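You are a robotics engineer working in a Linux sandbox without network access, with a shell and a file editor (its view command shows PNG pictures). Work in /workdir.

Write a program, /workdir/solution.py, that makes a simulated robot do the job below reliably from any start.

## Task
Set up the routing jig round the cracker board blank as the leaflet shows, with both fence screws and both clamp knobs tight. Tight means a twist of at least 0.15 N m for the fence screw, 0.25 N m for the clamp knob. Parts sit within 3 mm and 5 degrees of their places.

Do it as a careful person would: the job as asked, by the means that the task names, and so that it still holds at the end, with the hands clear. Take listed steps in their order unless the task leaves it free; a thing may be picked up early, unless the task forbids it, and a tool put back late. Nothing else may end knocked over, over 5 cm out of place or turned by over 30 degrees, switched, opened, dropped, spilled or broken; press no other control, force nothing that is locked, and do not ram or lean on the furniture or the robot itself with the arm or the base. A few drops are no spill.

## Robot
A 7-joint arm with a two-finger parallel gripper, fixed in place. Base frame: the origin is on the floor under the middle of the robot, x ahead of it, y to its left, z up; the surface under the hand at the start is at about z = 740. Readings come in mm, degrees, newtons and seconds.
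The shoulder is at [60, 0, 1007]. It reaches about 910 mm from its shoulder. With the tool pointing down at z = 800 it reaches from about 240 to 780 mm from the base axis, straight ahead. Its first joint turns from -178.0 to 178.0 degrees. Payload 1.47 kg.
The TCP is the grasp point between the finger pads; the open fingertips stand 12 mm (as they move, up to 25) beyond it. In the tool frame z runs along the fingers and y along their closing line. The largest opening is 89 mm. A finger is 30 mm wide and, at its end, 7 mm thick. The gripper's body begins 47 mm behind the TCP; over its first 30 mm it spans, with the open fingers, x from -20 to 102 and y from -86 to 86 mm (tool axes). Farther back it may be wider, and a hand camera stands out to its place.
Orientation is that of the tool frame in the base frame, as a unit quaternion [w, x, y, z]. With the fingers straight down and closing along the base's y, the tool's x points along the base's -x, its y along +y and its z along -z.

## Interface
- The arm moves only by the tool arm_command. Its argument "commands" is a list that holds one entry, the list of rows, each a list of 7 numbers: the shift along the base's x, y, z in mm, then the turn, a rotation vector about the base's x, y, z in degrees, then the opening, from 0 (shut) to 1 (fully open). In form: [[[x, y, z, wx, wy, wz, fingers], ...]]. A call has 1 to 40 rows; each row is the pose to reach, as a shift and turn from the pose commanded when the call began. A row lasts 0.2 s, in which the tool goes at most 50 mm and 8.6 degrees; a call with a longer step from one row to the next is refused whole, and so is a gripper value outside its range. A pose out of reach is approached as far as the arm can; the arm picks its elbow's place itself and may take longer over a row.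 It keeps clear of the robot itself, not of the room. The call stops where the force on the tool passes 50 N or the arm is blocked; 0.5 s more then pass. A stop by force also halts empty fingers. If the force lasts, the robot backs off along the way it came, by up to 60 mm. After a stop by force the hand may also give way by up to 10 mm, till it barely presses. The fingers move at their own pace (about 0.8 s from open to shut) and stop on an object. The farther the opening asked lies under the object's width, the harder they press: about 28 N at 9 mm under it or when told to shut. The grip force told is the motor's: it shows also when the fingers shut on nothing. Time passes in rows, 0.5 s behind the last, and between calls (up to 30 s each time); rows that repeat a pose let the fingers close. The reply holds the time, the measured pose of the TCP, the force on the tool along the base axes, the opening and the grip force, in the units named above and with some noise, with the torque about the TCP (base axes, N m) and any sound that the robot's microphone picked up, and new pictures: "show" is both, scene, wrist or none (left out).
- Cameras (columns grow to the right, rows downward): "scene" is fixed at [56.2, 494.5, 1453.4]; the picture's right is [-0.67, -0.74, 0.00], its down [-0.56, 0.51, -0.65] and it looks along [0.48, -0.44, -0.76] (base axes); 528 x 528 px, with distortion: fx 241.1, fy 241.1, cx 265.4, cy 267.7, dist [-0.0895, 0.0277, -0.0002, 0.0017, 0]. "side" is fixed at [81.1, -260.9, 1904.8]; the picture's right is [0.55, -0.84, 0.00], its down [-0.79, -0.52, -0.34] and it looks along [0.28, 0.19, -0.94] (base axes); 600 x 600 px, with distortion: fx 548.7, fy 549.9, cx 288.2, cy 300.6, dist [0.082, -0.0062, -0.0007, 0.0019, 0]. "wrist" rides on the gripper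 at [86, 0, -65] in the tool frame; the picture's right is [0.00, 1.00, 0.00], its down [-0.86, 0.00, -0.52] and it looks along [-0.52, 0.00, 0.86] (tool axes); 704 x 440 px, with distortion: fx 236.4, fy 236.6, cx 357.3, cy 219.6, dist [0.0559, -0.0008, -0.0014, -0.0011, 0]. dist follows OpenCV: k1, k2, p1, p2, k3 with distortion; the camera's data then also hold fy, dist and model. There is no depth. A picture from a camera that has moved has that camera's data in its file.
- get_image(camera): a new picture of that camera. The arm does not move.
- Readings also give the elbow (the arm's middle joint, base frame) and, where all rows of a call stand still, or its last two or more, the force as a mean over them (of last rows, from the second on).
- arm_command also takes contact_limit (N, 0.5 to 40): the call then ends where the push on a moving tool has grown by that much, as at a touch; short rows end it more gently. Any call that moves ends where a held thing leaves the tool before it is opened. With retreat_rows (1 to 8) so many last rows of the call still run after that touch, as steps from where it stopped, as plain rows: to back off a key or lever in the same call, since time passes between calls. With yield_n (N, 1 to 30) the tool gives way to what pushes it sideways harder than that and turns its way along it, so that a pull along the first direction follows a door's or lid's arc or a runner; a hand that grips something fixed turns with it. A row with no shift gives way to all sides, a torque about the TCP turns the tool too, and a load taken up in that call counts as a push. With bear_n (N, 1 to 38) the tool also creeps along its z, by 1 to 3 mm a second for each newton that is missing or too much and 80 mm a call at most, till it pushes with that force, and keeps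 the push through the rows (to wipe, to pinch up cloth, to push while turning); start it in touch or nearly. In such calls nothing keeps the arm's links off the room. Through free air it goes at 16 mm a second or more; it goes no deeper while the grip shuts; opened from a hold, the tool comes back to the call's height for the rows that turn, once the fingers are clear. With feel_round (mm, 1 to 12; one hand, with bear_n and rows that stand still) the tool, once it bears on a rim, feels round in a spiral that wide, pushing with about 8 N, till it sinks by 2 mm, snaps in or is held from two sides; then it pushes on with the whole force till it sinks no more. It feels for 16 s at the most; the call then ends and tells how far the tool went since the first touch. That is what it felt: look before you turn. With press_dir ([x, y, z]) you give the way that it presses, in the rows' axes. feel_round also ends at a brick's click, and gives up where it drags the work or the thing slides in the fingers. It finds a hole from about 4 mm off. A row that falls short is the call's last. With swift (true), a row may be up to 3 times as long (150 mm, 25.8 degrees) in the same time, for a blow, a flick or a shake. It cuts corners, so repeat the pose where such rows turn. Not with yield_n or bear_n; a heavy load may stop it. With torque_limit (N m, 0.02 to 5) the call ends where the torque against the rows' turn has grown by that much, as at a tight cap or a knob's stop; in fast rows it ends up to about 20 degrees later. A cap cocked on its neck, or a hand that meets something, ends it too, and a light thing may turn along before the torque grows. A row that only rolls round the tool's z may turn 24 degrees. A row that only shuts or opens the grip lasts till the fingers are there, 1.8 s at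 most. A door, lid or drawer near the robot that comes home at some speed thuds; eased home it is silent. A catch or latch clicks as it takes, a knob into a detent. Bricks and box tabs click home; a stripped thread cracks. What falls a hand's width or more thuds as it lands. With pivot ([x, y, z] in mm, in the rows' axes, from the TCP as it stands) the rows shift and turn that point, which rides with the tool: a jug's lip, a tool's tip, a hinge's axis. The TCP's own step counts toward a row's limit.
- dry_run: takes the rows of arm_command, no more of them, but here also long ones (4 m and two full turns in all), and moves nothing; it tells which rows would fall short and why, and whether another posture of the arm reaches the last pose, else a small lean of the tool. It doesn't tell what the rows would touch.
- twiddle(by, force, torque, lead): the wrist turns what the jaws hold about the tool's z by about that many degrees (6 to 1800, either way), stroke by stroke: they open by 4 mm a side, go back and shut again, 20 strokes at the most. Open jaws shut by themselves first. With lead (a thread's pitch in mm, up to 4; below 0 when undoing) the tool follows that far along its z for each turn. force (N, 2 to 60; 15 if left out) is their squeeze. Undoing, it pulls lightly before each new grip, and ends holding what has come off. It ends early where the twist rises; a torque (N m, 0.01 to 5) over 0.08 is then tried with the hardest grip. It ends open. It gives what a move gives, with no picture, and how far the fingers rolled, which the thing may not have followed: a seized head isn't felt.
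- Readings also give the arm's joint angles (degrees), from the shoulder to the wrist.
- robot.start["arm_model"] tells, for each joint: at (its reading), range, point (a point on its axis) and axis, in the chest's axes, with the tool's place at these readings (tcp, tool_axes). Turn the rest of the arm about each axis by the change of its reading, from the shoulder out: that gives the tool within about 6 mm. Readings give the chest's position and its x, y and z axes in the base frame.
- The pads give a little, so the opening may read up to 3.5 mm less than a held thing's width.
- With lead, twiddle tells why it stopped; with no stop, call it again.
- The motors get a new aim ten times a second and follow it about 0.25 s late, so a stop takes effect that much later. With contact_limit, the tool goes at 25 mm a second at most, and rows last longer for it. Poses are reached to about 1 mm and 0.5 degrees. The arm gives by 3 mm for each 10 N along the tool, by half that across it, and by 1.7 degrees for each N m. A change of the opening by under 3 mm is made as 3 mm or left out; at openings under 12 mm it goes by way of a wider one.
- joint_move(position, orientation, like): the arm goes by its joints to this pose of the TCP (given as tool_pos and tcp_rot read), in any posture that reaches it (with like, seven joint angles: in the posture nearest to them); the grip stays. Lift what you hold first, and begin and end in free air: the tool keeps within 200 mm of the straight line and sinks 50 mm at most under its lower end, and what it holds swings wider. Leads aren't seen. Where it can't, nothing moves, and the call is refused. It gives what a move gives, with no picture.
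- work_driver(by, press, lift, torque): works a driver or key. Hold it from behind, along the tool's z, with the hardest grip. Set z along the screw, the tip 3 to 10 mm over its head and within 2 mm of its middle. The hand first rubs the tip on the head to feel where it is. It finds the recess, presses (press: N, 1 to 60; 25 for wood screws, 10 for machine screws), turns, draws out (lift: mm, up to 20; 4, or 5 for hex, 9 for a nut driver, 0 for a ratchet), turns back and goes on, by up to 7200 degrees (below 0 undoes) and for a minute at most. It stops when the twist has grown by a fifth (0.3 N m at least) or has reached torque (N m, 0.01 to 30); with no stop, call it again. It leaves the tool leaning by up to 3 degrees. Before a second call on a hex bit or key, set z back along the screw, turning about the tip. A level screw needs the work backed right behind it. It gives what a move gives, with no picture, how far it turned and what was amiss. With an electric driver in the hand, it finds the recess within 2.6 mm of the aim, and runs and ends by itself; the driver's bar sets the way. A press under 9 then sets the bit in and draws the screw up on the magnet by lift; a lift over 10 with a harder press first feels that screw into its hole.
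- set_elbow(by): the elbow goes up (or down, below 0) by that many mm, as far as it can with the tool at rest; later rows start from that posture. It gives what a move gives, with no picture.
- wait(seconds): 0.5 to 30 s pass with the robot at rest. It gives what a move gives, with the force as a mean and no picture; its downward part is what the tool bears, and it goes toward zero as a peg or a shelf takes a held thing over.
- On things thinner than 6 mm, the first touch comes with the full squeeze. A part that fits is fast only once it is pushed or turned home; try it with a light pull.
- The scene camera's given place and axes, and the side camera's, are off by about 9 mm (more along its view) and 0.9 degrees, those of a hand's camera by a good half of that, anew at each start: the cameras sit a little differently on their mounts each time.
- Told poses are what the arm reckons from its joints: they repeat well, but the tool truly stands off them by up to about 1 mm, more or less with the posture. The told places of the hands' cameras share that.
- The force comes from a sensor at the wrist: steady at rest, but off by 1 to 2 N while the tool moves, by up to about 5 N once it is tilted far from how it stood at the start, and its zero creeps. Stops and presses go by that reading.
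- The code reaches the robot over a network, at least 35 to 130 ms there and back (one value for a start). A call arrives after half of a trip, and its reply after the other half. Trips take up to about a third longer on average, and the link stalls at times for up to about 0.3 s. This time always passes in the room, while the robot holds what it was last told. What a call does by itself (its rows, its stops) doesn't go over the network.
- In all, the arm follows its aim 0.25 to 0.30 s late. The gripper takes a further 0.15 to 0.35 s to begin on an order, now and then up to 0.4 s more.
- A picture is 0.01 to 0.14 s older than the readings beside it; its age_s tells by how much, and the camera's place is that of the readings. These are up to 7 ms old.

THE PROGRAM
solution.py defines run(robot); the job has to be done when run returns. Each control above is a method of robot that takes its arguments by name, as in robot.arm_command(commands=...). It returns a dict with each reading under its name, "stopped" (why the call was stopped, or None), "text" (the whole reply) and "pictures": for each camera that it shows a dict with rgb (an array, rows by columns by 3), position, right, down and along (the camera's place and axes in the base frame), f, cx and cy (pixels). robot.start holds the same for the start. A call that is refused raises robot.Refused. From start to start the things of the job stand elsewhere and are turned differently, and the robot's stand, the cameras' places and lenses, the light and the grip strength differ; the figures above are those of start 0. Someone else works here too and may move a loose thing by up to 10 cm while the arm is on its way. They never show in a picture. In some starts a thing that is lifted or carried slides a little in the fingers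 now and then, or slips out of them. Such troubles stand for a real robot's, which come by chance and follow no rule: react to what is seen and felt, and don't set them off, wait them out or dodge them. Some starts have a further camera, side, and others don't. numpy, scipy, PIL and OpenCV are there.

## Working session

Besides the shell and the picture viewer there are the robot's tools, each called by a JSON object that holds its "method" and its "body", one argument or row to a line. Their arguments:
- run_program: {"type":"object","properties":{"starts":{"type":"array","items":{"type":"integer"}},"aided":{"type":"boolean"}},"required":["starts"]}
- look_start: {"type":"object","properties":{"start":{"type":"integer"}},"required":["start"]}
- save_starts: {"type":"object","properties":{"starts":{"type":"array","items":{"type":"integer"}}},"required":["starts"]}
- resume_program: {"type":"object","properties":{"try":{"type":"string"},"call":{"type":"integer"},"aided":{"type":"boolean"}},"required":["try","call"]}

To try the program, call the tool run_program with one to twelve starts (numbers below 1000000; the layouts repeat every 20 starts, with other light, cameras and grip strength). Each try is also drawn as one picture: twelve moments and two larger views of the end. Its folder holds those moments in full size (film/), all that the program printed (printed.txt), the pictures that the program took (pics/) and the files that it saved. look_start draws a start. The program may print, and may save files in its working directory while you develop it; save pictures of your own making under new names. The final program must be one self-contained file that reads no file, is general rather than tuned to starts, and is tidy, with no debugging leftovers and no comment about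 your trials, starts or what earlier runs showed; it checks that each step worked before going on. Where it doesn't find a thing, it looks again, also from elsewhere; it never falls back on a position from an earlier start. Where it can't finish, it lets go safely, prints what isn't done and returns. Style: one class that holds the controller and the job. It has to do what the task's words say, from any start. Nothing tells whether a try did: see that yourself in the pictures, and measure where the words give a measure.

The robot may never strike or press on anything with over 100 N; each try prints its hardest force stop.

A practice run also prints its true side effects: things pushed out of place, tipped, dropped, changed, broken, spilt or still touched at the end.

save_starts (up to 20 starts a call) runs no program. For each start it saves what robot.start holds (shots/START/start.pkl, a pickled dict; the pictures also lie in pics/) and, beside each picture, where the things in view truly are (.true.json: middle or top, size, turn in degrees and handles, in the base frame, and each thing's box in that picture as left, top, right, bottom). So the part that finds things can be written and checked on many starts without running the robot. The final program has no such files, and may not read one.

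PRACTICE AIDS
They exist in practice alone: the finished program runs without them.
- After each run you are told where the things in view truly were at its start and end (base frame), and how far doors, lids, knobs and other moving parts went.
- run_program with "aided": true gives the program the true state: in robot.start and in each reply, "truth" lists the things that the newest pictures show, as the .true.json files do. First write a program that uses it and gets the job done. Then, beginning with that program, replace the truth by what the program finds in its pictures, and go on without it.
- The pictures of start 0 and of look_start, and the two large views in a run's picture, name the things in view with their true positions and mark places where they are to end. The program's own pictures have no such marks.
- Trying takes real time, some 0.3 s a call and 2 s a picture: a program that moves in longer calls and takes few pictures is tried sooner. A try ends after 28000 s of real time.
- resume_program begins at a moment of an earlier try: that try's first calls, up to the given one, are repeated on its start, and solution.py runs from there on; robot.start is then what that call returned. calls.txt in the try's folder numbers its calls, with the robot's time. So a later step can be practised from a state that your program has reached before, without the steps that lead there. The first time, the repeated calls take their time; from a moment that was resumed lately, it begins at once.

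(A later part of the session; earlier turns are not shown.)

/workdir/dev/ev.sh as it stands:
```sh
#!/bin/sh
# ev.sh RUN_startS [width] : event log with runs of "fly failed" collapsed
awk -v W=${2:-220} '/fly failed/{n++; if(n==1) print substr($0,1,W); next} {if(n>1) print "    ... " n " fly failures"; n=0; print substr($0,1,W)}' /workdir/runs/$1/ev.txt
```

```bash
cd /workdir; sh dev/ev.sh 026_start409 200 | head -150
```

```text
#35 63s   scan 0 [-0. 10.  0.] (600, 250) fence:0.79 blank:0.70 template:0.51 key:0.77 bar:0.73,0.70 knob:0.75,0.66 post:0.52,0.43 peg:0.76,0.75,0.42 screw:0.63,0.37 socket:0.84,0.80,0.79,0.77,0.75,0.
#35 63s == fence [-0.  43.5 10. ] 358s real
#42 109s  inspect 1 fence 0.73 [-193.8 -183.5   -4.7] t3 y-7.1 err [ 0.1  0.8 -0.6] t3
#42 109s   take cost 4.3 tilt -0 wr 47 open 68/52 load [-0.  -0.  14.6] drop 0.0 gap 7.4 -> tilt 3 wr 85 [-0. 44. 10.]
#56 130s   gripped 52.0 off [0.5 0.3 0.4] F [-0.1 -1.1  2.1]
#79 165s   insert True [-0.4 -0.2 30.1][-1 -3 0] [-0.4 -0.2 30.1][-1 -3 0] [-0.3 -0.6 0.1][-0 -1 2]
#86 180s  seen_at 0 fence 0.87 [ 0.1 43.7 10.3] t1 y0.2 err [0.8 1.7 0.3] t0 miss [0.1 0.2 0.3]
#86 180s == screw [45. 57. 16.] 536s real
#94 195s  inspect 2 screw 0.74 [512.5 -17.1  -5.4] t83 y-59.0 err [0.7 0.8 0.7] t83
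#94 195s   take cost 13.8 tilt -0 wr -123 open 46/35 load [ 0.  -0.  19.8] drop 0.0 gap 1.1 -> tilt 0 wr -98 [ -0. -55.   6.]
#110 250s   gripped 34.4 off [ 0.2 -0.   0.2] F [-0.2  0.   1.2]
#125 280s  inspect 3 screw 0.55 [  0.6 -55.3   5.6] t83 y-2.3 err [0.2 1.2 0.7] t83
#125 280s   take cost 15.4 tilt 20 wr -8 open 29/13 load [-7.6  0.  28.6] drop 10.2 gap 1.3 -> tilt -63 wr -33 [45. 57. 16.]
#143 305s   gripped 12.8 off [-0.2  0.6  0.3] F [-0.4 -0.3 -0.3]
#166 336s   insert True [-0.6 -0.1 16.5][-0 0 0] [-0.6 -0.1 16.5][-0 -0 -0] [-0.2 0.2 9.6][0 -0 0]
#173 351s  seen_at 1 screw 0.60 [44.  56.9 16.1] t3 y-25.8 err [-0.8  2.   0.2] t0 miss [-1.  -0.1  0.1]
#230 453s   spin True 0.03 [-244 w12.8>12.8 T0.03] 0.02 [-300 w12.8>12.8 T0.01] 0.01 [-300 w12.8>12.8 T0.05] 0.02 [-300 w12.8>12.8 T0.01] 0.02 [-301 w12.8>12.8 T0.07] 0.01 [-300 w12.8>12.8 T0.02]
#236 465s  seen_at 2 screw 0.56 [45.4 56.7 10.8] t1 y-26.5 err [ 0.   0.9 -0.1] t0 miss [ 0.4 -0.3 -0.2]
#236 465s == screw [-45.  57.  16.] 1133s real
#243 477s  inspect 4 screw 0.58 [496.9 -93.7  -1.9] t95 y144.6 err [ -92.4 -138.4    4.1] t83
#243 477s  NO PLAN 1
#250 493s   scan 6 [496.9 -93.7  -1.9] (160, 160) screw:0.59
#250 493s  inspect 5 NONE for screw 0.42 [496.9 -93.7  -1.9] t95 y144.6 err [ -92.4 -138.4    4.1] t83
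#260 515s   scan 8 [584.7  66.   22.3] (160, 160) screw:0.39
#260 515s  inspect 7 NONE for screw 0.42 [584.7  66.   22.3] t106 y95.5 err [ 82.5 -87.3  28.4] t83
#267 529s   scan 10 [500.1 -72.   -5.4] (160, 160) screw:0.61
#267 529s  inspect 9 NONE for screw 0.33 [500.1 -72.   -5.4] t83 y6.5 err [ -74.8 -125.3    0.7] t83
#274 546s   scan 12 [ 501.  -222.3   21.6] (160, 160) screw:0.54
#274 546s  inspect 11 NONE for screw 0.42 [ 501.  -222.3   21.6] t23 y-3.6 err [-180.3 -232.3   27.6] t83
#281 562s   scan 14 [338.6 -92.7  25.6] (160, 160) screw:0.54
#281 562s  inspect 13 NONE for screw 0.42 [338.6 -92.7  25.6] t83 y-44.3 err [-203.8  -26.    31.7] t83
#288 580s  inspect 15 screw 0.42 [ 397.1 -111.1   -5.4] t83 y-179.0 err [-175.4  -80.2    0.7] t83
#288 580s   take cost 28.5 tilt -0 wr 52 open 42/35 load [12.  -0.  19.8] drop 0.0 gap 1.1 -> tilt 0 wr 13 [ -0. -55.   6.]
#296 622s   MOVED? 56 err [-175.4  -80.2    0.7] t83
#296 622s   take FAILED
#303 633s  inspect 16 screw 0.54 [384.4 -93.8  -2.3] t115 y-108.3 err [-172.2  -59.1    3.8] t83
#303 633s  NO PLAN 3
#310 651s  inspect 17 screw 0.47 [386.9 -94.2  -5.4] t83 y120.4 err [-170.7  -61.     0.7] t83
#310 651s  NO PLAN 4
#317 669s  inspect 18 knob 0.70 [398.  -96.3   2. ] t0 y29.8 err [0.7 1.6 0.1] t0
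#317 669s   take cost 1.9 tilt -10 wr -51 open 55/39 load [-1.  -0.  25.3] drop 0.0 gap 11.9 -> tilt -10 wr -36 [ -0. -55.  13.]
#329 694s   gripped 38.8 off [ 0.1 -0.2  1. ] F [ 0.  -0.1  0.4]
#344 729s   scan 20 [ 424.9 -108.6   43.3] (160, 160) screw:0.42
#344 729s  inspect 19 NONE for screw 0.38 [ 424.9 -108.6   43.3] t16 y0.1 err [-153.9  -98.1   49.4] t83
#351 744s   scan 22 [ 267.6 -240.7   35.9] (160, 160) screw:0.45
#351 744s  inspect 21 NONE for screw 0.36 [ 267.6 -240.7   35.9] t111 y-119.7 err [-358.6  -80.5   42. ] t83
#358 759s   scan 24 [321.2 -98.5  -8.8] (160, 160) screw:0.63
#358 759s  inspect 23 NONE for screw 0.39 [321.2 -98.5  -8.8] t74 y-170.9 err [-220.2  -17.7   -2.7] t83
#366 777s   scan 26 [457.7  42.5  14.7] (160, 160) screw:0.70
#366 777s  inspect 25 NONE for screw 0.42 [457.7  42.5  14.7] t96 y39.5 err [-24.1 -14.3  20.8] t83
#373 790s  inspect 27 screw 0.80 [464.6  70.9  -5.4] t83 y-157.2 err [0.9 0.9 0.7] t83
#373 790s   take cost 19.4 tilt -55 wr -82 open 29/13 load [-3.9 -0.  32.7] drop 7.2 gap 1.0 -> tilt 28 wr -77 [-45.  57.  16.]
#386 814s   gripped 12.8 off [ 0.4  0.6 -0.2] F [-1.8 -0.7  1.7]
#410 847s   insert True [0.4 0.2 16.3][0 0 0] [0.4 0.2 16.3][0 0 0] [-0.3 0.5 6.7][-0 0 0]
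#417 859s  seen_at 3 screw 0.44 [-45.3  56.5  15.4] t1 y-150.3 err [-0.3  0.8 -0.6] t0 miss [-0.3 -0.5 -0.6]
#474 958s   spin True 0.02 [-290 w13.2>12.8 T0.01] 0.02 [-300 w12.8>12.8 T0.04] 0.01 [-301 w12.8>12.8 T0.01] 0.01 [-301 w12.8>12.8 T0.03] 0.01 [-300 w12.8>12.8 T0.10] 0.03 [-300 w12.8>13.2 T0.11]
#480 970s  seen_at 4 screw 0.48 [-45.6  56.6  10.9] t2 y-149.5 err [-0.4  1.1 -0. ] t0 miss [-0.6 -0.4 -0.1]
#487 983s  inspect 28 key 0.81 [475.4  34.5  76. ] t0 y179.7 err [ 0.9  1.6 39.1] t0
#487 983s   take cost 3.9 tilt 10 wr 127 open 36/20 load [-2.3 -0.   8.8] drop 0.0 gap 20.0 -> tilt 10 wr 127 [475.  34.  76.]
#501 1009s   gripped 20.0 off [0.4 0.6 0.5] F [-0.1  0.1  0.3]
#502 1012s   drive (45, 57, 11) arc 25 tilt 10
#505 1019s   gauge 91 c [-2.6 -0.   9.2] [ 0.1  0.  -0.1] tip [ 0.3  0.  -0.2] mid err [ 0.6 -0.3 -0.7] t1
#513 1034s    STOP stopped in row 7: the torque grew by the amount asked; the commanded pose is now the measured one [ 0.   0.1 -0.4]
#523 1046s   drive True 0.02 [-0.3 -0.2 -1.1]>[-0.  0.1 -3.9]-21! 0.02 0.14 0.33 0.32
#523 1046s   drive (-45, 57, 11) arc 25 tilt 10
#525 1051s   gauge 92 c [-2.5 -0.   9.1] [ 0.1  0.  -0.1] tip [ 0.3  0.  -0.1] mid err [ 0.3  0.5 -0.5] t0
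#533 1066s    STOP stopped in row 7: the torque grew by the amount asked; the commanded pose is now the measured one [ 0.1  0.7 -0.6]
#543 1078s   drive True 0.01 [0.1 0.2 -0. ]>[-0.7 -0.4 -3.4]-18! 0.00 0.18 0.48 0.47
#545 1082s   gauge 93 c [-2.3 -0.   9. ] [-0.1  0.  -0.3] tip [-0.2  0.  -0.2] mid err [ 0.5  0.3 -0.7] t1
#568 1119s   insert True [0.2 -0.1 31.9][0 -0 -0] [0.2 -0.1 31.9][0 -0 -0] [0.6 0.1 0.8][-0 -1 3]
#583 1135s   walls True ['1.1 [-1.  -0.1  0. ]', '0.5 [ 0.2  1.  -0.6]', '2.7 [-0.7  0.2 -0.3]']
#592 1151s  inspect 29 key 0.82 [476.3  34.7  76. ] t0 y-0.4 err [ 0.6  1.1 39.1] t0
#592 1151s == peg [-148.5  -15.     1. ] 2422s real
#599 1167s  inspect 30 peg 0.67 [ 160.1 -175.4   -6. ] t0 y0.5 err [1.4 1.5 0.1] t0
#599 1167s   take cost 3.7 tilt -10 wr 4 open 32/16 load [-1.1 -0.  23.9] drop 3.7 gap 10.5 -> tilt -10 wr 69 [-148.  -15.    1.]
#613 1193s   gripped 15.9 off [-0.7  0.5 -0. ] F [0.1 0.8 0. ]
#643 1234s   insert True [-0.4 -0.5 11 ][-1 -2 3] [-0.9 -0.9 9.5][-0 0 -0] [-0.9 -0.9 9.5][0 0 0] [-0.9 -0.6 3.5][0 0 0]
#650 1247s  seen_at 5 peg 0.95 [-148.6  -15.5   -0.4] t2 y106.7 err [ 0.7  0.8 -1.3] t0 miss [-0.1 -0.5 -1.4]
#650 1247s == peg [-90.  -55.5   1. ] 2570s real
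#657 1260s  inspect 31 peg 0.57 [398.9 -40.8   3. ] t0 y1.0 err [0.5 2.3 0.1] t0
#657 1260s   take cost 1.3 tilt -0 wr 37 open 32/16 load [-0. -0. 24.] drop 1.2 gap 13.0 -> tilt -0 wr 13 [-90. -56.   1.]
#671 1282s   gripped 15.9 off [ 0.2 -0.2 -0.5] F [ 0.1  0.7 -0.1]
#692 1313s   insert True [-0.3 -0.2 9 ][0 0 0] [-0.3 -0.2 9 ][0 -0 0] [-0.3 -0.2 1.2][0 -0 0]
#699 1325s  seen_at 6 peg 0.79 [-89.9 -55.7   0.6] t3 y28.7 err [-0.1  0.9 -0.3] t0 miss [ 0.1 -0.2 -0.4]
#699 1325s == peg [ 90.  -55.5   1. ] 2693s real
#707 1339s  inspect 32 peg 0.56 [ 427.4 -150.9    3. ] t0 y-0.1 err [0.9 1.1 0.1] t0
#707 1339s   take cost 4.5 tilt -0 wr -44 open 23/16 load [ 2. -0. 24.] drop 1.2 gap 13.0 -> tilt -0 wr -25 [ 90. -56.   1.]
#721 1364s   gripped 15.6 off [ 0.1  0.4 -0.3] F [ 0.   0.6 -0.1]
#740 1394s   insert True [0.6 0.3 11.8][-0 -1 3] [-0 -0.7 8.4][-0 -3 -1] [-0 -0.7 8.5][-0 -2 -0] [0.1 -1.1 1.3][-0 -0 2]
#747 1407s  seen_at 7 peg 0.86 [ 90.4 -55.9   0.2] t3 y60.0 err [ 0.4  0.4 -0.7] t0 miss [ 0.4 -0.4 -0.8]
#747 1407s == blank [ -0. -15.  10.] 2838s real
#754 1418s  inspect 33 blank 0.75 [-399.5  -60.8   -1. ] t0 y0.6 err [0.1 0.9 0.1] t0
#754 1418s   take cost 1.3 tilt -0 wr 46 open 80/64 load [-0.  -0.  18.2] drop 0.0 gap 8.5 -> tilt 0 wr 72 [ -80. -135.  -10.]
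#768 1441s   gripped 64.0 off [-0.  -0.7  0. ] F [-0.2  0.3  0. ]
#781 1465s  inspect 34 blank 0.74 [ -79.6 -135.7  -10. ] t0 y-0.3 err [0.7 1.  0.1] t0
#781 1465s  NO PLAN 7
#788 1475s  inspect 35 blank 0.76 [ -79.9 -135.6  -10. ] t0 y-0.3 err [0.6 1.2 0.1] t0
#788 1475s  NO PLAN 8
#795 1486s  inspect 36 blank 0.77 [ -79.7 -135.8  -10. ] t0 y-0.3 err [0.6 1.  0.1] t0
#795 1486s  NO PLAN 9
#802 1497s  inspect 37 blank 0.68 [ -79.9 -135.4  -10. ] t0 y-0.3 err [0.7 1.3 0.1] t0
#802 1497s  NO PLAN 10
#809 1508s  inspect 38 blank 0.76 [ -79.6 -135.7  -10. ] t0 y-0.3 err [0.7 0.9 0.1] t0
#809 1508s  NO PLAN 11
#816 1519s  inspect 39 blank 0.69 [ -79.7 -135.6  -10. ] t0 y-0.3 err [0.7 1.1 0.1] t0
#816 1519s  NO PLAN 12
#823 1530s  inspect 40 blank 0.77 [ -79.8 -135.7  -10. ] t0 y-0.4 err [0.6 1.1 0.1] t0
#823 1530s  NO PLAN 13
#830 1541s  inspect 41 blank 0.70 [ -79.9 -135.5  -10. ] t0 y-0.3 err [0.7 1.3 0.1] t0
#830 1541s  NO PLAN 14
#837 1552s  inspect 42 blank 0.76 [ -79.8 -135.8  -10. ] t0 y-0.4 err [0.5 1.1 0.1] t0
#837 1552s  NO PLAN 15
#844 1563s  inspect 43 blank 0.70 [ -80.  -135.6  -10. ] t0 y-0.3 err [0.5 1.4 0.1] t0
#844 1563s  NO PLAN 16
#851 1573s  inspect 44 blank 0.78 [ -79.8 -135.8  -10. ] t0 y-0.3 err [0.5 1.1 0.1] t0
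#851 1573s  NO PLAN 17
#852 1577s END 3079s real fe 3 sc> sc 3 T noplan moved notaken noplan noplan kn> sc 3 T D D ke 3 W pe 4 pe 3 pe 4 bl> noplan noplan noplan noplan noplan noplan noplan noplan noplan noplan noplan
```

```bash
cd /workdir; sh dev/ev.sh 026_start412 220 | head -60; cat runs/026_start412/printed.txt | tail -5 | cut -c1-300; grep -n "    def " dev/jig.py | awk -F'[:(]' '{printf "%s:%s ", $1, $2}' | sed 's/    def //g'
```

```text
#41 62s   scan 0 [ 0. 10.  0.] (600, 250) fence:0.77 blank:0.69 template:0.57 key:0.85 bar:0.73,0.69 knob:0.79,0.72 post:0.61,0.52 peg:0.79,0.78,0.66 screw:0.69,0.59 socket:0.76,0.75,0.71,0.70,0.65,0.61,0.53
#41 62s == fence [ 0.  43.5 10. ] 375s real
#48 106s  inspect 1 fence 0.77 [-432.7  -29.1   -1. ] t0 y-5.5 err [-0.6 -0.  -0.5] t0
#48 106s   take cost 3.3 tilt -0 wr 42 open 68/52 load [-0.  -0.  13.9] drop 0.0 gap 1.7 -> tilt 0 wr 95 [ 0. 44. 10.]
#59 124s   gripped 52.1 off [-0.4  0.8 -0.6] F [-1.   1.1  2.6]
#82 160s   insert True [-0.4 0.5 30.7][-2 2 0] [-0.4 0.5 30.7][-2 2 0] [-0.6 0.7 -0.4][0 -0 1]
#89 173s  seen_at 0 fence 0.82 [-0.2 43.3  9.9] t0 y0.1 err [-0.1  0.4 -0.6] t0 miss [-0.2 -0.2 -0.1]
#89 173s == screw [45. 57. 16.] 543s real
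#96 184s  inspect 2 screw 0.79 [495.4 -38.8  -5.4] t83 y176.5 err [-0.1 -0.2  0.1] t83
#96 184s   take cost 2.1 tilt -0 wr -115 open 29/13 load [12.9  0.  22.8] drop 0.0 gap 3.5 -> tilt -0 wr -97 [  0. -55.   6.]
#110 236s   gripped 12.8 off [ 0.1  0.7 -0.1] F [0.  0.4 0. ]
#114 246s    STOP stopped in row 6: the held thing left the tool; the commanded pose is now the measured one [0.3 0.3 1. ]
#115 247s   LOST screw [-12.7 -51.6  39.1]
#123 260s   scan 3 [  0.  -54.6   0. ] (200, 200) screw:0.69,0.47
#130 270s   scan 5 [ -61.2 -239.1  -14.4] (160, 160) screw:0.69,0.26
#130 270s  inspect 4 NONE for screw 0.40 [ -61.2 -239.1  -14.4] t83 y11.9 err [-188.5   62.4  -19.9] t83
#137 287s  inspect 6 screw 0.83 [ 518.3 -124.6   -5.4] t83 y-125.6 err [ 0.  -0.1  0.1] t83
#137 287s   take cost 21.3 tilt -50 wr 56 open 20/13 load [-4.9  0.  29.9] drop 11.9 gap 1.1 -> tilt 33 wr 14 [45. 57. 16.]
#155 318s   gripped 12.8 off [1.  0.4 1.3] F [ 0.1  0.1 -0.1]
#179 351s   insert True [-0.5 -0.4 16.3][0 0 0] [-0.5 -0.4 16.3][0 0 0] [-0.5 -0.2 11 ][-0 0 0]
#186 365s  seen_at 1 screw 0.41 [43.9 57.4 15.2] t3 y-91.6 err [-0.   1.4 -1.3] t0 miss [-1.1  0.4 -0.8]
#247 471s   spin True -0.02 [-249 w12.8>12.8 T-0.01] -0.02 [-300 w12.8>12.8 T-0.04] -0.02 [-300 w12.8>12.8 T-0.03] -0.01 [-300 w12.8>12.8 T-0.03] -0.02 [-300 w12.8>13.2 T-0.04] -0.02 [-301 w13.2>12.8 T0.03]
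#252 481s  seen_at 2 screw 0.52 [44.5 57.1 11. ] t1 y-91.5 err [-0.3  0.8 -0.5] t0 miss [-0.5  0.1 -0. ]
#252 481s == screw [-45.  57.  16.] 1228s real
#259 495s   scan 8 [522.6 -63.4  48.4] (160, 160) screw:0.67
#259 495s  inspect 7 NONE for screw 0.42 [522.6 -63.4  48.4] t130 y-170.1 err [-120.8 -477.4   36.9] t0
#266 512s   scan 10 [423.6 -87.   -3.9] (160, 160) screw:0.60
#266 512s  inspect 9 NONE for screw 0.42 [423.6 -87.   -3.9] t94 y18.7 err [-144.3 -378.4  -15.4] t0
#273 529s   scan 12 [347.7  65.3  25.6] (160, 160) screw:0.63
#273 529s  inspect 11 NONE for screw 0.42 [347.7  65.3  25.6] t83 y-102.3 err [   8.  -302.4   14.1] t0
#281 545s   scan 14 [494.7 -37.9  25.4] (160, 160) screw:0.55
#281 545s  inspect 13 NONE for screw 0.42 [494.7 -37.9  25.4] t55 y151.6 err [ -95.2 -449.5   13.9] t0
#289 560s   scan 16 [350.2  74.3  -7.1] (160, 160) screw:0.59
#289 560s  inspect 15 NONE for screw 0.42 [350.2  74.3  -7.1] t70 y-24.7 err [  16.9 -305.   -18.6] t0
#296 577s   scan 18 [504.4 -73.3  16.1] (160, 160) screw:0.56
#296 577s  inspect 17 NONE for screw 0.42 [504.4 -73.3  16.1] t83 y-110.8 err [-130.7 -459.1    4.6] t0
#304 594s   scan 20 [369.4  60.4   5.5] (160, 160) screw:0.70
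#304 594s  inspect 19 NONE for screw 0.42 [369.4  60.4   5.5] t118 y123.0 err [   3.  -324.2   -6. ] t0
#312 610s   scan 22 [525.  -68.3  27.3] (160, 160) screw:0.47
#312 610s  inspect 21 NONE for screw 0.42 [525.  -68.3  27.3] t76 y88.6 err [-125.7 -479.7   15.8] t0
#319 626s   scan 24 [423.2 -87.8  -5.4] (160, 160) screw:0.56
#319 626s  inspect 23 NONE for screw 0.40 [423.2 -87.8  -5.4] t83 y-136.4 err [-145.2 -378.   -16.9] t0
#326 642s   scan 26 [ 424.5 -233.1    8.3] (160, 160) screw:0.43
#326 642s  inspect 25 NONE for screw 0.42 [ 424.5 -233.1    8.3] t16 y-16.5 err [-182.5 -423.3    2.8] t83
#333 657s   scan 28 [ 439.1 -110.8   17. ] (160, 160) screw:0.61
#333 657s  inspect 27 NONE for screw 0.36 [ 439.1 -110.8   17. ] t0 y-3.5 err [-168.2 -393.9    5.5] t0
#340 673s   scan 30 [380.9  38.2  25. ] (160, 160) screw:0.59
#340 673s  inspect 29 NONE for screw 0.42 [380.9  38.2  25. ] t115 y127.3 err [ -19.1 -335.6   13.5] t0
#347 689s   scan 32 [512.8 -77.5  28.4] (160, 160) screw:
#347 689s  inspect 31 NONE for screw 0.42 [512.8 -77.5  28.4] t75 y-174.4 err [-134.8 -467.6   16.9] t0
#364 718s   scan 33 [ 0. 30.  0.] (600, 270) fence: blank:0.72 template:0.57 key:0.82 bar:0.74,0.70 knob:0.80,0.73 post:0.62,0.60 peg:0.78,0.76,0.70 screw: socket:0.80,0.77,0.72,0.65,0.63,0.51,0.42
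#365 750s END 1680s real fe 3 sc> LOST sc 3 T
Stopped: no loose screw was found. Not done: screw, peg, blank, template, post, bar, knob.
180:__init__ 207:thing 212:outline_distance 218:distance 232:solid 244:contour 257:    at 264:facet_edges 277:edges 296:underside 301:tip 305:finger_boxes 312:hand 330:room 343:top 346:rise_over 350:on_jig 355:note 364:forward 376:attitude 381:tilted 386:wrist_turn 390:inverse 406:follow 417:line 430:glide 433:settle 440:feel 445:grip 449:overhead 453:routes 459:    lifted 464:    free 478:fly 499:traverse 516:carry 520:holding 525:snap 539:aim 544:project 555:in_picture 559:plane 564:prepare 570:    near 573:    spread 605:view_pose 611:look_at 628:    doubt 632:    way 650:dark_spots 657:match_base 675:find_base 690:place_base 695:hole_pixel 717:pattern_shift 724:calibrate 733:    holes 736:    misses 768:tint_map 777:stencils 793:propose 821:visible_edges 837:probe_edges 862:refine 896:at_rest 902:tumbled_keys 920:second_guesses 930:right_way_up 938:measure 953:overlaps 960:merit 964:within 967:over_base 970:scan 1000:loose 1005:forget 1008:table_views 1020:survey 1039:search_table 1047:inspect 1064:find 1068:        tried 1071:        rank 1092:grips 1125:hold_at 1143:    clearance 1159:holds 1180:crowding 1191:setting 1207:plan 1227:seat_poses 1233:clearings 1242:    gaps 1256:stopovers 1272:open_ground 1280:relay_goals 1292:plan_relay 1305:has_moved 1313:lower_onto 1327:take 1349:load_pose 1352:tool_for 1357:push 1362:rings 1370:travel 1375:insert 1400:sink 1410:let_go 1420:put_down 1431:put_aside 1441:recover 1453:feels_walls 1464:bring_to_seat 1477:deliver 1488:roll 1497:twist 1502:wind 1514:spin 1548:key_arc 1560:key_bearings 1567:sight_key 1581:gauge 1586:    clear_background 1597:    slid 1600:    misses 1610:key_tip 1614:drive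 1651:in_seat 1663:seen_at 1676:accept 1687:find_key 1697:stand_key 1701:relay 1709:make_room 1727:fit 1753:fasten 1770:tighten 1788:park 1796:do_step 1805:work 
```

```bash
cd /workdir; sed -n '/    def in_seat/,$p' dev/jig.py
```

```text
    def in_seat(self, part, pose):
        period, miss = LOOKS[part.kind].period, part.p - pose[0]
        askew = abs(wrap(bearing(part.R[:, 0]) - bearing(pose[1][:, 0]), period)) if period >= 180 else 0
        if part.kind == "key":
            leaning = self.over_base(part.p)
            return (np.linalg.norm(miss[:2]) < 8 + 8 * leaning and -10 - 12 * leaning < miss[2] < 10
                    and (leaning or askew < 15) and slope(part.R[:, 2]) < 15)
        sink = THREADS[part.kind].sink if part.kind in THREADS else 0
        tilt = min(slope(part.R[:, 2]), slope(-part.R[:, 2]) if period == 180 else 180)
        return (np.linalg.norm(miss[:2]) < 2.7 and -3.5 - sink < miss[2] < 3.5
                and askew < 4 and tilt < (4 if period >= 180 else 15))

    def seen_at(self, kind, pose):
        """The part of a kind as a close look shows it about a pose, however poorly."""
        old = [thing for thing in self.loose(kind) if np.linalg.norm(thing.p - pose[0]) < 15]
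        views = self.look_at(pose[0], 2, is_long(kind), old[0] if old else None)
        known = self.things
        self.forget(*old)
        guesses = [self.thing(kind, pose[0] + rise * UP, turn("z", spin) @ pose[1]) for rise in (0, 4, -4)
                   for spin in range(0, 60 if kind == "knob" else 1, 15)]
        fits = [self.refine(guess, views, (3, 2, 1.5, 1.2), (3, 3, 5, 4, 4, 8)) for guess in guesses]
        best = self.right_way_up(max(fits, key=lambda fit: fit.score), views)
        self.things = known
        return best

    def accept(self, part, pose):
        """Books a part as seated at a pose; a round one keeps the turn in which it was seen."""
        self.forget(*(thing for thing in self.loose(part.kind) if np.linalg.norm(thing.p - part.p) < 15))
        R = pose[1] if LOOKS[part.kind].period >= 180 else turn("z", bearing(part.R[:, 0]))
        part = self.thing(part.kind, pose[0], R)
        part.seated = True
        self.things.append(part)
        if sum(thing.seated for thing in self.things if thing.kind == part.kind) == LOOKS[part.kind].count:
            self.forget(*self.loose(part.kind) if part.kind != "key" else ())
        return part

    def find_key(self):
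        """The hex key; its holder is where the key is seen before it is first taken."""
        key = self.find("key")
        if self.homes is None:
            if not self.loose("key holder"):
                raise Stuck("the hex key's holder was not found")
            holder = self.loose("key holder")[0]
            self.homes = [(holder.p + KEY_LENGTH * UP, turn("z", spin) @ holder.R) for spin in (0, 180)]
        return key

    def stand_key(self, poses):
        key = self.fit("key", poses)
        key.seated, key.score = False, SURE

    def relay(self, part, seats):
        """Lays a part down where it is easier to take; tells whether it was moved."""
        hold = self.plan_relay(part, seats)
        if not (hold and self.take(part, hold, True)):
            return False
        self.deliver(hold, False)
        return True

    def make_room(self, part, seats):
        """Moves what keeps the fingers from a part: the nearest small part, or for a while the hex key."""
        if part.kind == "screw" and any(self.distance(key, part.p) < 110 for key in self.loose("key")):
            self.find_key()
            berth = np.r_[seats[0][0][:2], self.jig.p[2] + KEY_LENGTH]
            self.stand_key([(berth, self.jig.R @ turn("z", spin)) for spin in range(0, 360, 45)])
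            for _ in range(3):
                part = self.find(part.kind, part.p)
                if self.relay(part, seats):
                    break
            self.stand_key(self.homes)
            return
        others = [thing for kind in ("peg", "post", "bar", "knob", "screw") for thing in self.loose(kind)
                  if thing is not part and self.distance(thing, part.p) < 70]
        other = others and self.inspect(min(others, key=lambda thing: self.distance(thing, part.p)))
        if other:
            self.relay(other, None)

    def fit(self, kind, poses):
        """Puts a part into its seat, in one of the poses, and sees it there."""
        near, avoid, last = None, [], None
        for _ in range(12):
            part = self.find(kind, near, avoid)
            if self.in_seat(part, poses[0]):
                return self.accept(part, poses[0])
            hold = self.plan(part, poses, True)
            to_seat = hold is not None
            hold = hold or self.plan_relay(part, poses)
            if hold is None:
                if any(np.linalg.norm(part.p - p) < 12 for p in avoid):
                    self.make_room(part, poses)
                avoid.append(part.p)
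                continue
            unmoved = last is not None and np.linalg.norm(part.p - last) < 3
            last = part.p
            done, near = self.deliver(hold, to_seat) if self.take(part, hold, not unmoved) else (False, part.p)
            if not done:
                self.bad_holds.append(hold)
            if to_seat and np.linalg.norm((near - hold.goal[0])[:2]) < 25:
                part = self.seen_at(kind, hold.goal)
                if part.score > 0.33 and self.in_seat(part, hold.goal):
                    return self.accept(part, hold.goal)
        raise Stuck(f"the {kind} did not go into its place")

    def fasten(self, kind, seat):
        """Fits a threaded part, turns it home and sees that it has gone all the way down."""
        poses, home = self.seat_poses(kind, seat), self.on_jig(*seat)
        part = self.fit(kind, poses)
        for _ in range(3):
            done = self.spin(part, seat)
            part.seated = False
            seen = self.seen_at(kind, (home, part.R))
            if seen.score < DOUBTFUL:
                part = self.fit(kind, poses)
            elif done and -5 < seen.p[2] - home[2] < 2.7:
                self.accept(seen, (home, seen.R))
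                return
            else:
                part = self.accept(seen, poses[0])
        raise Stuck(f"the {kind} could not be turned home")

    def tighten(self, seats):
        """Tightens the screws in these seats with the hex key, and sees it back in its holder."""
        for attempt in range(8):
            key = self.find_key()
            home = min(self.homes, key=lambda pose: angle_between(pose[1], key.R))
            if not self.in_seat(key, home):
                self.stand_key(self.homes)
            elif not seats:
                return
            else:
                hold = self.plan(key, [home], True)
                if hold and self.take(key, hold, attempt < 2):
                    seats = [seat for seat in seats if not self.drive(seat)]
                    self.deliver(hold, True)
                if hold:
                    self.bad_holds.append(hold)
        raise Stuck("the screws could not be tightened with the hex key")

    def park(self):
        """Empties the hand and takes it clear of the jig."""
        if self.holding():
            self.put_aside()
            self.let_go()
        if self.jig is not None and not self.fly(*self.overhead()):
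            self.feel(self.p + 100 * UP, self.R, 8, 5)

    def do_step(self, kind, seats):
        for seat in seats:
            if kind in THREADS:
                self.fasten(kind, seat)
            else:
                self.fit(kind, self.seat_poses(kind, seat))
        if kind == "screw":
            self.tighten(seats)

    def work(self):
        done = 0
        try:
            self.find_base()
            self.survey(self.calibrate())
            for kind, seats in STEPS:
                self.do_step(kind, seats)
                done += 1
        except (Stuck, self.robot.Refused) as trouble:
            print(f"Stopped: {trouble}. Not done: {', '.join(kind for kind, _ in STEPS[done:])}.")
        else:
            print("The jig is set up, with both screws and both knobs tight.")
        self.park()


def run(robot):
    JigSetter(robot).work()
```

```bash
cd /workdir; sed -n 1,205p dev/jig.py
```

```text
"""Set up the routing jig round the cracker board blank, in the order of the leaflet.

The hand camera finds the jig's base by its holes and is calibrated on them. Each part is
proposed by its colour, measured by fitting the edges of its model in several views, taken
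with a planned grip, felt into its seat and checked there by eye. Lengths are in mm and
angles in degrees. The jig's frame has its origin in the middle of the base's top, x along
the base and y away from the robot.
"""
import itertools
from types import SimpleNamespace as Record

import cv2
import numpy as np
from scipy import ndimage
from scipy.optimize import least_squares
from scipy.spatial import ConvexHull
from scipy.spatial.transform import Rotation


def disc(radius, x=0, y=0, lobes=0):
    """An outline as (x, y, half length, half width, corner radius, height of six lobes)."""
    return x, y, radius, radius, radius, lobes


def slab(length, width, corner=0, x=0, y=0):
    return x, y, length / 2, width / 2, corner, 0


def turn(axis, angle):
    return Rotation.from_euler(axis, angle, degrees=True).as_matrix()


def rotvec(matrix):
    return Rotation.from_matrix(matrix).as_rotvec(degrees=True)


def rotation(vector):
    return Rotation.from_rotvec(vector, degrees=True).as_matrix()


def angle_between(first, second):
    return np.linalg.norm(rotvec(first @ second.T))


def wrap(angle, period=360):
    return (angle + period / 2) % period - period / 2


def bearing(vector):
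    return np.degrees(np.arctan2(vector[1], vector[0]))


def slope(vector):
    """The angle of a unit vector from the vertical."""
    return np.degrees(np.arccos(np.clip(vector[2], -1, 1)))


def ramp(value, zero, one):
    return np.clip((value - zero) / (one - zero), 0, 1)


def sample(image, pixels, mode=cv2.INTER_LINEAR):
    values = cv2.remap(image, pixels.astype(np.float32), None, mode, borderMode=cv2.BORDER_REPLICATE)
    return values.astype(np.float32)


UP = np.array([0.0, 0.0, 1.0])
DOWNWARD = np.diag([1.0, -1.0, -1.0])
FULL_OPENING = 89.0
GRIP_TILTS = (0, -10, 10, -20, 20, -30, 30, -38, -45, -50, -55, -59, -63)
NEAR_GROUND = 2.2  # fingers that are to come this near the ground feel for it first
THREAD_PITCH = 1.25
KEY_LENGTH = 87.0  # from the middle of the hex key's handle to its tip
KEY_CORNERS = np.array([(a * x, b * y, z) for a, b in itertools.product((-1, 1), repeat=2)
                        for x, y, z in ((38, 6, -9), (34, 10, -9), (38, 6, 5), (34, 10, 5), (34, 6, 9))])

BASE_HOLES = np.array([(-210, -15, 0), (210, -15, 0), (-148.5, -15, 0), (-90, -55.5, 0),
                       (90, -55.5, 0), (-45, 57, 0), (45, 57, 0)], float)
BASE_HOLE_RADII = (5.4, 5.4, 5.4, 5.4, 5.4, 7.0, 7.0)
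# The heights of the table, the parts boards, the base, the blank and the seated template.
LEVELS = (-20, -11, 0, 20, 32)
TABLE_SPAN = (620, 260)  # how far from the base's middle things may lie

# A shape is a stack of layers: (bottom, top, outline, holes...). Parts are gripped by the first.
SHAPES = {
    "fence": [(-10, 10, slab(210, 52, 2), disc(4.5, -85, -12), disc(4.5, 85, -12),
               disc(4.5, -45, 13.5), disc(4.5, 45, 13.5))],
    "blank": [(-10, 10, slab(280, 64, 1))],
    "template": [(-6, 6, slab(280, 113, 5), slab(220, 42, 14, 0, -5.5),
                  disc(4.5, -85, 41), disc(4.5, 85, 41))],
    "bar": [(-8, 8, slab(104, 28, 5), disc(4.4))],
    "knob": [(-1, 13, disc(19.1, lobes=3.3), disc(4.3)), (-13, -1, disc(10.7), disc(4.3))],
    "post": [(-9.5, 22.5, disc(11)), (-22.5, -9.5, disc(5))],
    "peg": [(-1, 14, disc(7.7)), (-14, -1, disc(5))],
    "screw": [(9, 17, disc(6.3)), (-17, 9, disc(3.6))],
    "socket": [(-6.5, 6.5, disc(11), disc(5))],
    "key": [(-9, 5, slab(76, 20, 6)), (5, 9, slab(68, 12)), (-21, -9, disc(5.5)), (-KEY_LENGTH, -21, disc(3.2))],
    "key holder": [(0, 41, disc(11), disc(5))],
    "spacers": [(-18, -6, slab(280, 113))],
    "leaflet foot": [(0, 2, slab(420, 24))],
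    "leaflet": [(0, 305, slab(440, 160, 0, 0, 75))],
    "base": [(-20, 0, slab(464, 190, 10), *(disc(5.4, x, y) for x, y, _ in BASE_HOLES))],
    "fittings": [(0, 66, disc(4, -176, -15)), (0, 66, disc(4, 176, -15)), (0, 35, disc(4, -85, 31.5)),
                 (0, 35, disc(4, 85, 31.5)), (0, 20, slab(18, 50, 0, 149.5, -15))],
    "table": [(-60, -20, slab(3000, 3000))],
    "beside the table": [(-60, 170, slab(400, 2000, 0, -835, 0))],
}

# What is looked for: its colour, how many there are, the turn after which it looks the same
# (0 if it is round), the tilts at which it can rest, and the step of the search in yaw.
LOOKS = {
    "fence": Record(tint="red", count=1, period=360, rests=(0,), step=3),
    "blank": Record(tint="beech", count=1, period=180, rests=(0,), step=3),
    "template": Record(tint="ply", count=1, period=360, rests=(0,), step=3),
    "key": Record(tint="orange", count=1, period=180, rests=(0, 90, 180), step=10),
    "bar": Record(tint="blue", count=2, period=180, rests=(0,), step=6),
    "knob": Record(tint="dark", count=2, period=60, rests=(0, 55, 90, 180), step=12),
    "post": Record(tint="white", count=2, period=0, rests=(0, 90, 180), step=15),
    "peg": Record(tint="brass", count=3, period=0, rests=(0, 90, 180), step=20),
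    "screw": Record(tint="dark", count=2, period=0, rests=(0, 83), step=15),
    "socket": Record(tint="brown", count=7, period=0, rests=(0,), step=360),
    "leaflet foot": Record(tint="paper", count=1, period=180, rests=(0,), step=3),
}
SCANNED = [kind for kind in LOOKS if kind != "leaflet foot"]
DOUBTFUL, SURE = 0.25, 0.42  # scores of a fit

# How a part is handled, in its own frame: the middle (y) and width of what is gripped, the
# height that the fingers must stay above once it rests in its seat, how far it travels from
# first meeting the seat to resting there, and how much of that it may fall when it is let go.
HANDLING = {
    "fence": Record(middle=0, width=52, ledge=-10, travel=35, fall=0),
    "screw": Record(middle=0, width=13, ledge=4, travel=21, fall=12),
    "peg": Record(middle=0, width=16, ledge=-1, travel=13, fall=8),
    "blank": Record(middle=0, width=64, ledge=10, travel=20, fall=13),
    "template": Record(middle=36, width=41, ledge=-6, travel=15, fall=6),
    "post": Record(middle=0, width=22, ledge=-9.5, travel=13, fall=8),
    "bar": Record(middle=0, width=28, ledge=-20, travel=34, fall=0),
    "knob": Record(middle=0, width=39, ledge=-20, travel=11, fall=0),
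    "key": Record(middle=0, width=20, ledge=-40, travel=40, fall=0),
}
# Threaded parts: how far they sink while they are turned home, how far above their middle the
# fingertips stay when they are home, and the twist to end on in N m.
THREADS = {"screw": Record(sink=5, tips=10.3, torque=0.26), "knob": Record(sink=7, tips=-4, torque=0.39)}
PRESSING = {"bear_n": 4.5, "press_dir": [0, 0, -1]}  # how the key bears on a screw

# The leaflet's steps: the kind of part and where the middle of each ends, in the jig's frame.
STEPS = [
    ("fence", [(0, 43.5, 10)]),
    ("screw", [(45, 57, 11), (-45, 57, 11)]),
    ("peg", [(-148.5, -15, 1), (-90, -55.5, 1), (90, -55.5, 1)]),
    ("blank", [(0, -15, 10)]),
    ("template", [(0, -9.5, 26)]),
    ("post", [(-210, -15, 9.5), (210, -15, 9.5)]),
    ("bar", [(-176, -15, 40), (176, -15, 40)]),
    ("knob", [(-176, -15, 61), (176, -15, 61)]),
]


def tipped(kind, angle):
    """The turn by which a part falls over."""
    return turn("x" if kind == "key" else "y", angle)


def is_long(kind):
    return SHAPES[kind][0][2][2] > 60


def is_lying(part):
    """Whether a round part lies on its side, more or less."""
    return LOOKS[part.kind].period == 0 and abs(part.R[2, 2]) < 0.7


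class Stuck(Exception):
    """The job cannot go on."""


class JigSetter:
    """The controller of the arm and the job that it does."""

    def __init__(self, robot):
        self.robot = robot
        self.note(robot.start)
        self.opening = min(self.width / FULL_OPENING, 1.0)
        model, chest = robot.start["arm_model"], np.array(robot.start["chest position"])
        axes = np.array(model["axis"], float)
        self.arm = Record(at=np.array(model["at"]), range=np.array(model["range"]),
                          points=np.array(model["point"]) + chest,
                          axes=axes / np.linalg.norm(axes, axis=1, keepdims=True),
                          tcp=np.array(model["tcp"]) + chest, R=np.array(model["tool_axes"]).T)
        self.shoulder = self.arm.points[1]
        self.mount = np.zeros(6)  # the hand camera's shift and turn from its told place
        self.cast = None          # the colour of the base, which other colours are judged by
        self.jig = None           # the base, whose pose is the jig's frame
        self.floors = []          # surfaces that things lie on
        self.things = []          # everything else that stands about
        self.held = None          # the part in the hand, posed in the tool's frame
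        self.gripped = 0.0        # the opening at which the fingers closed on that part
        self.homes = None         # the poses of the hex key in its holder
        self.dead_ends = []       # sightings that a close look did not bear out
        self.bad_holds = []       # grips that did not bring their part to its goal
        self.dice = np.random.default_rng(0)
        self.cache = {}

    # ------------------------------------------------------------------ shapes
```

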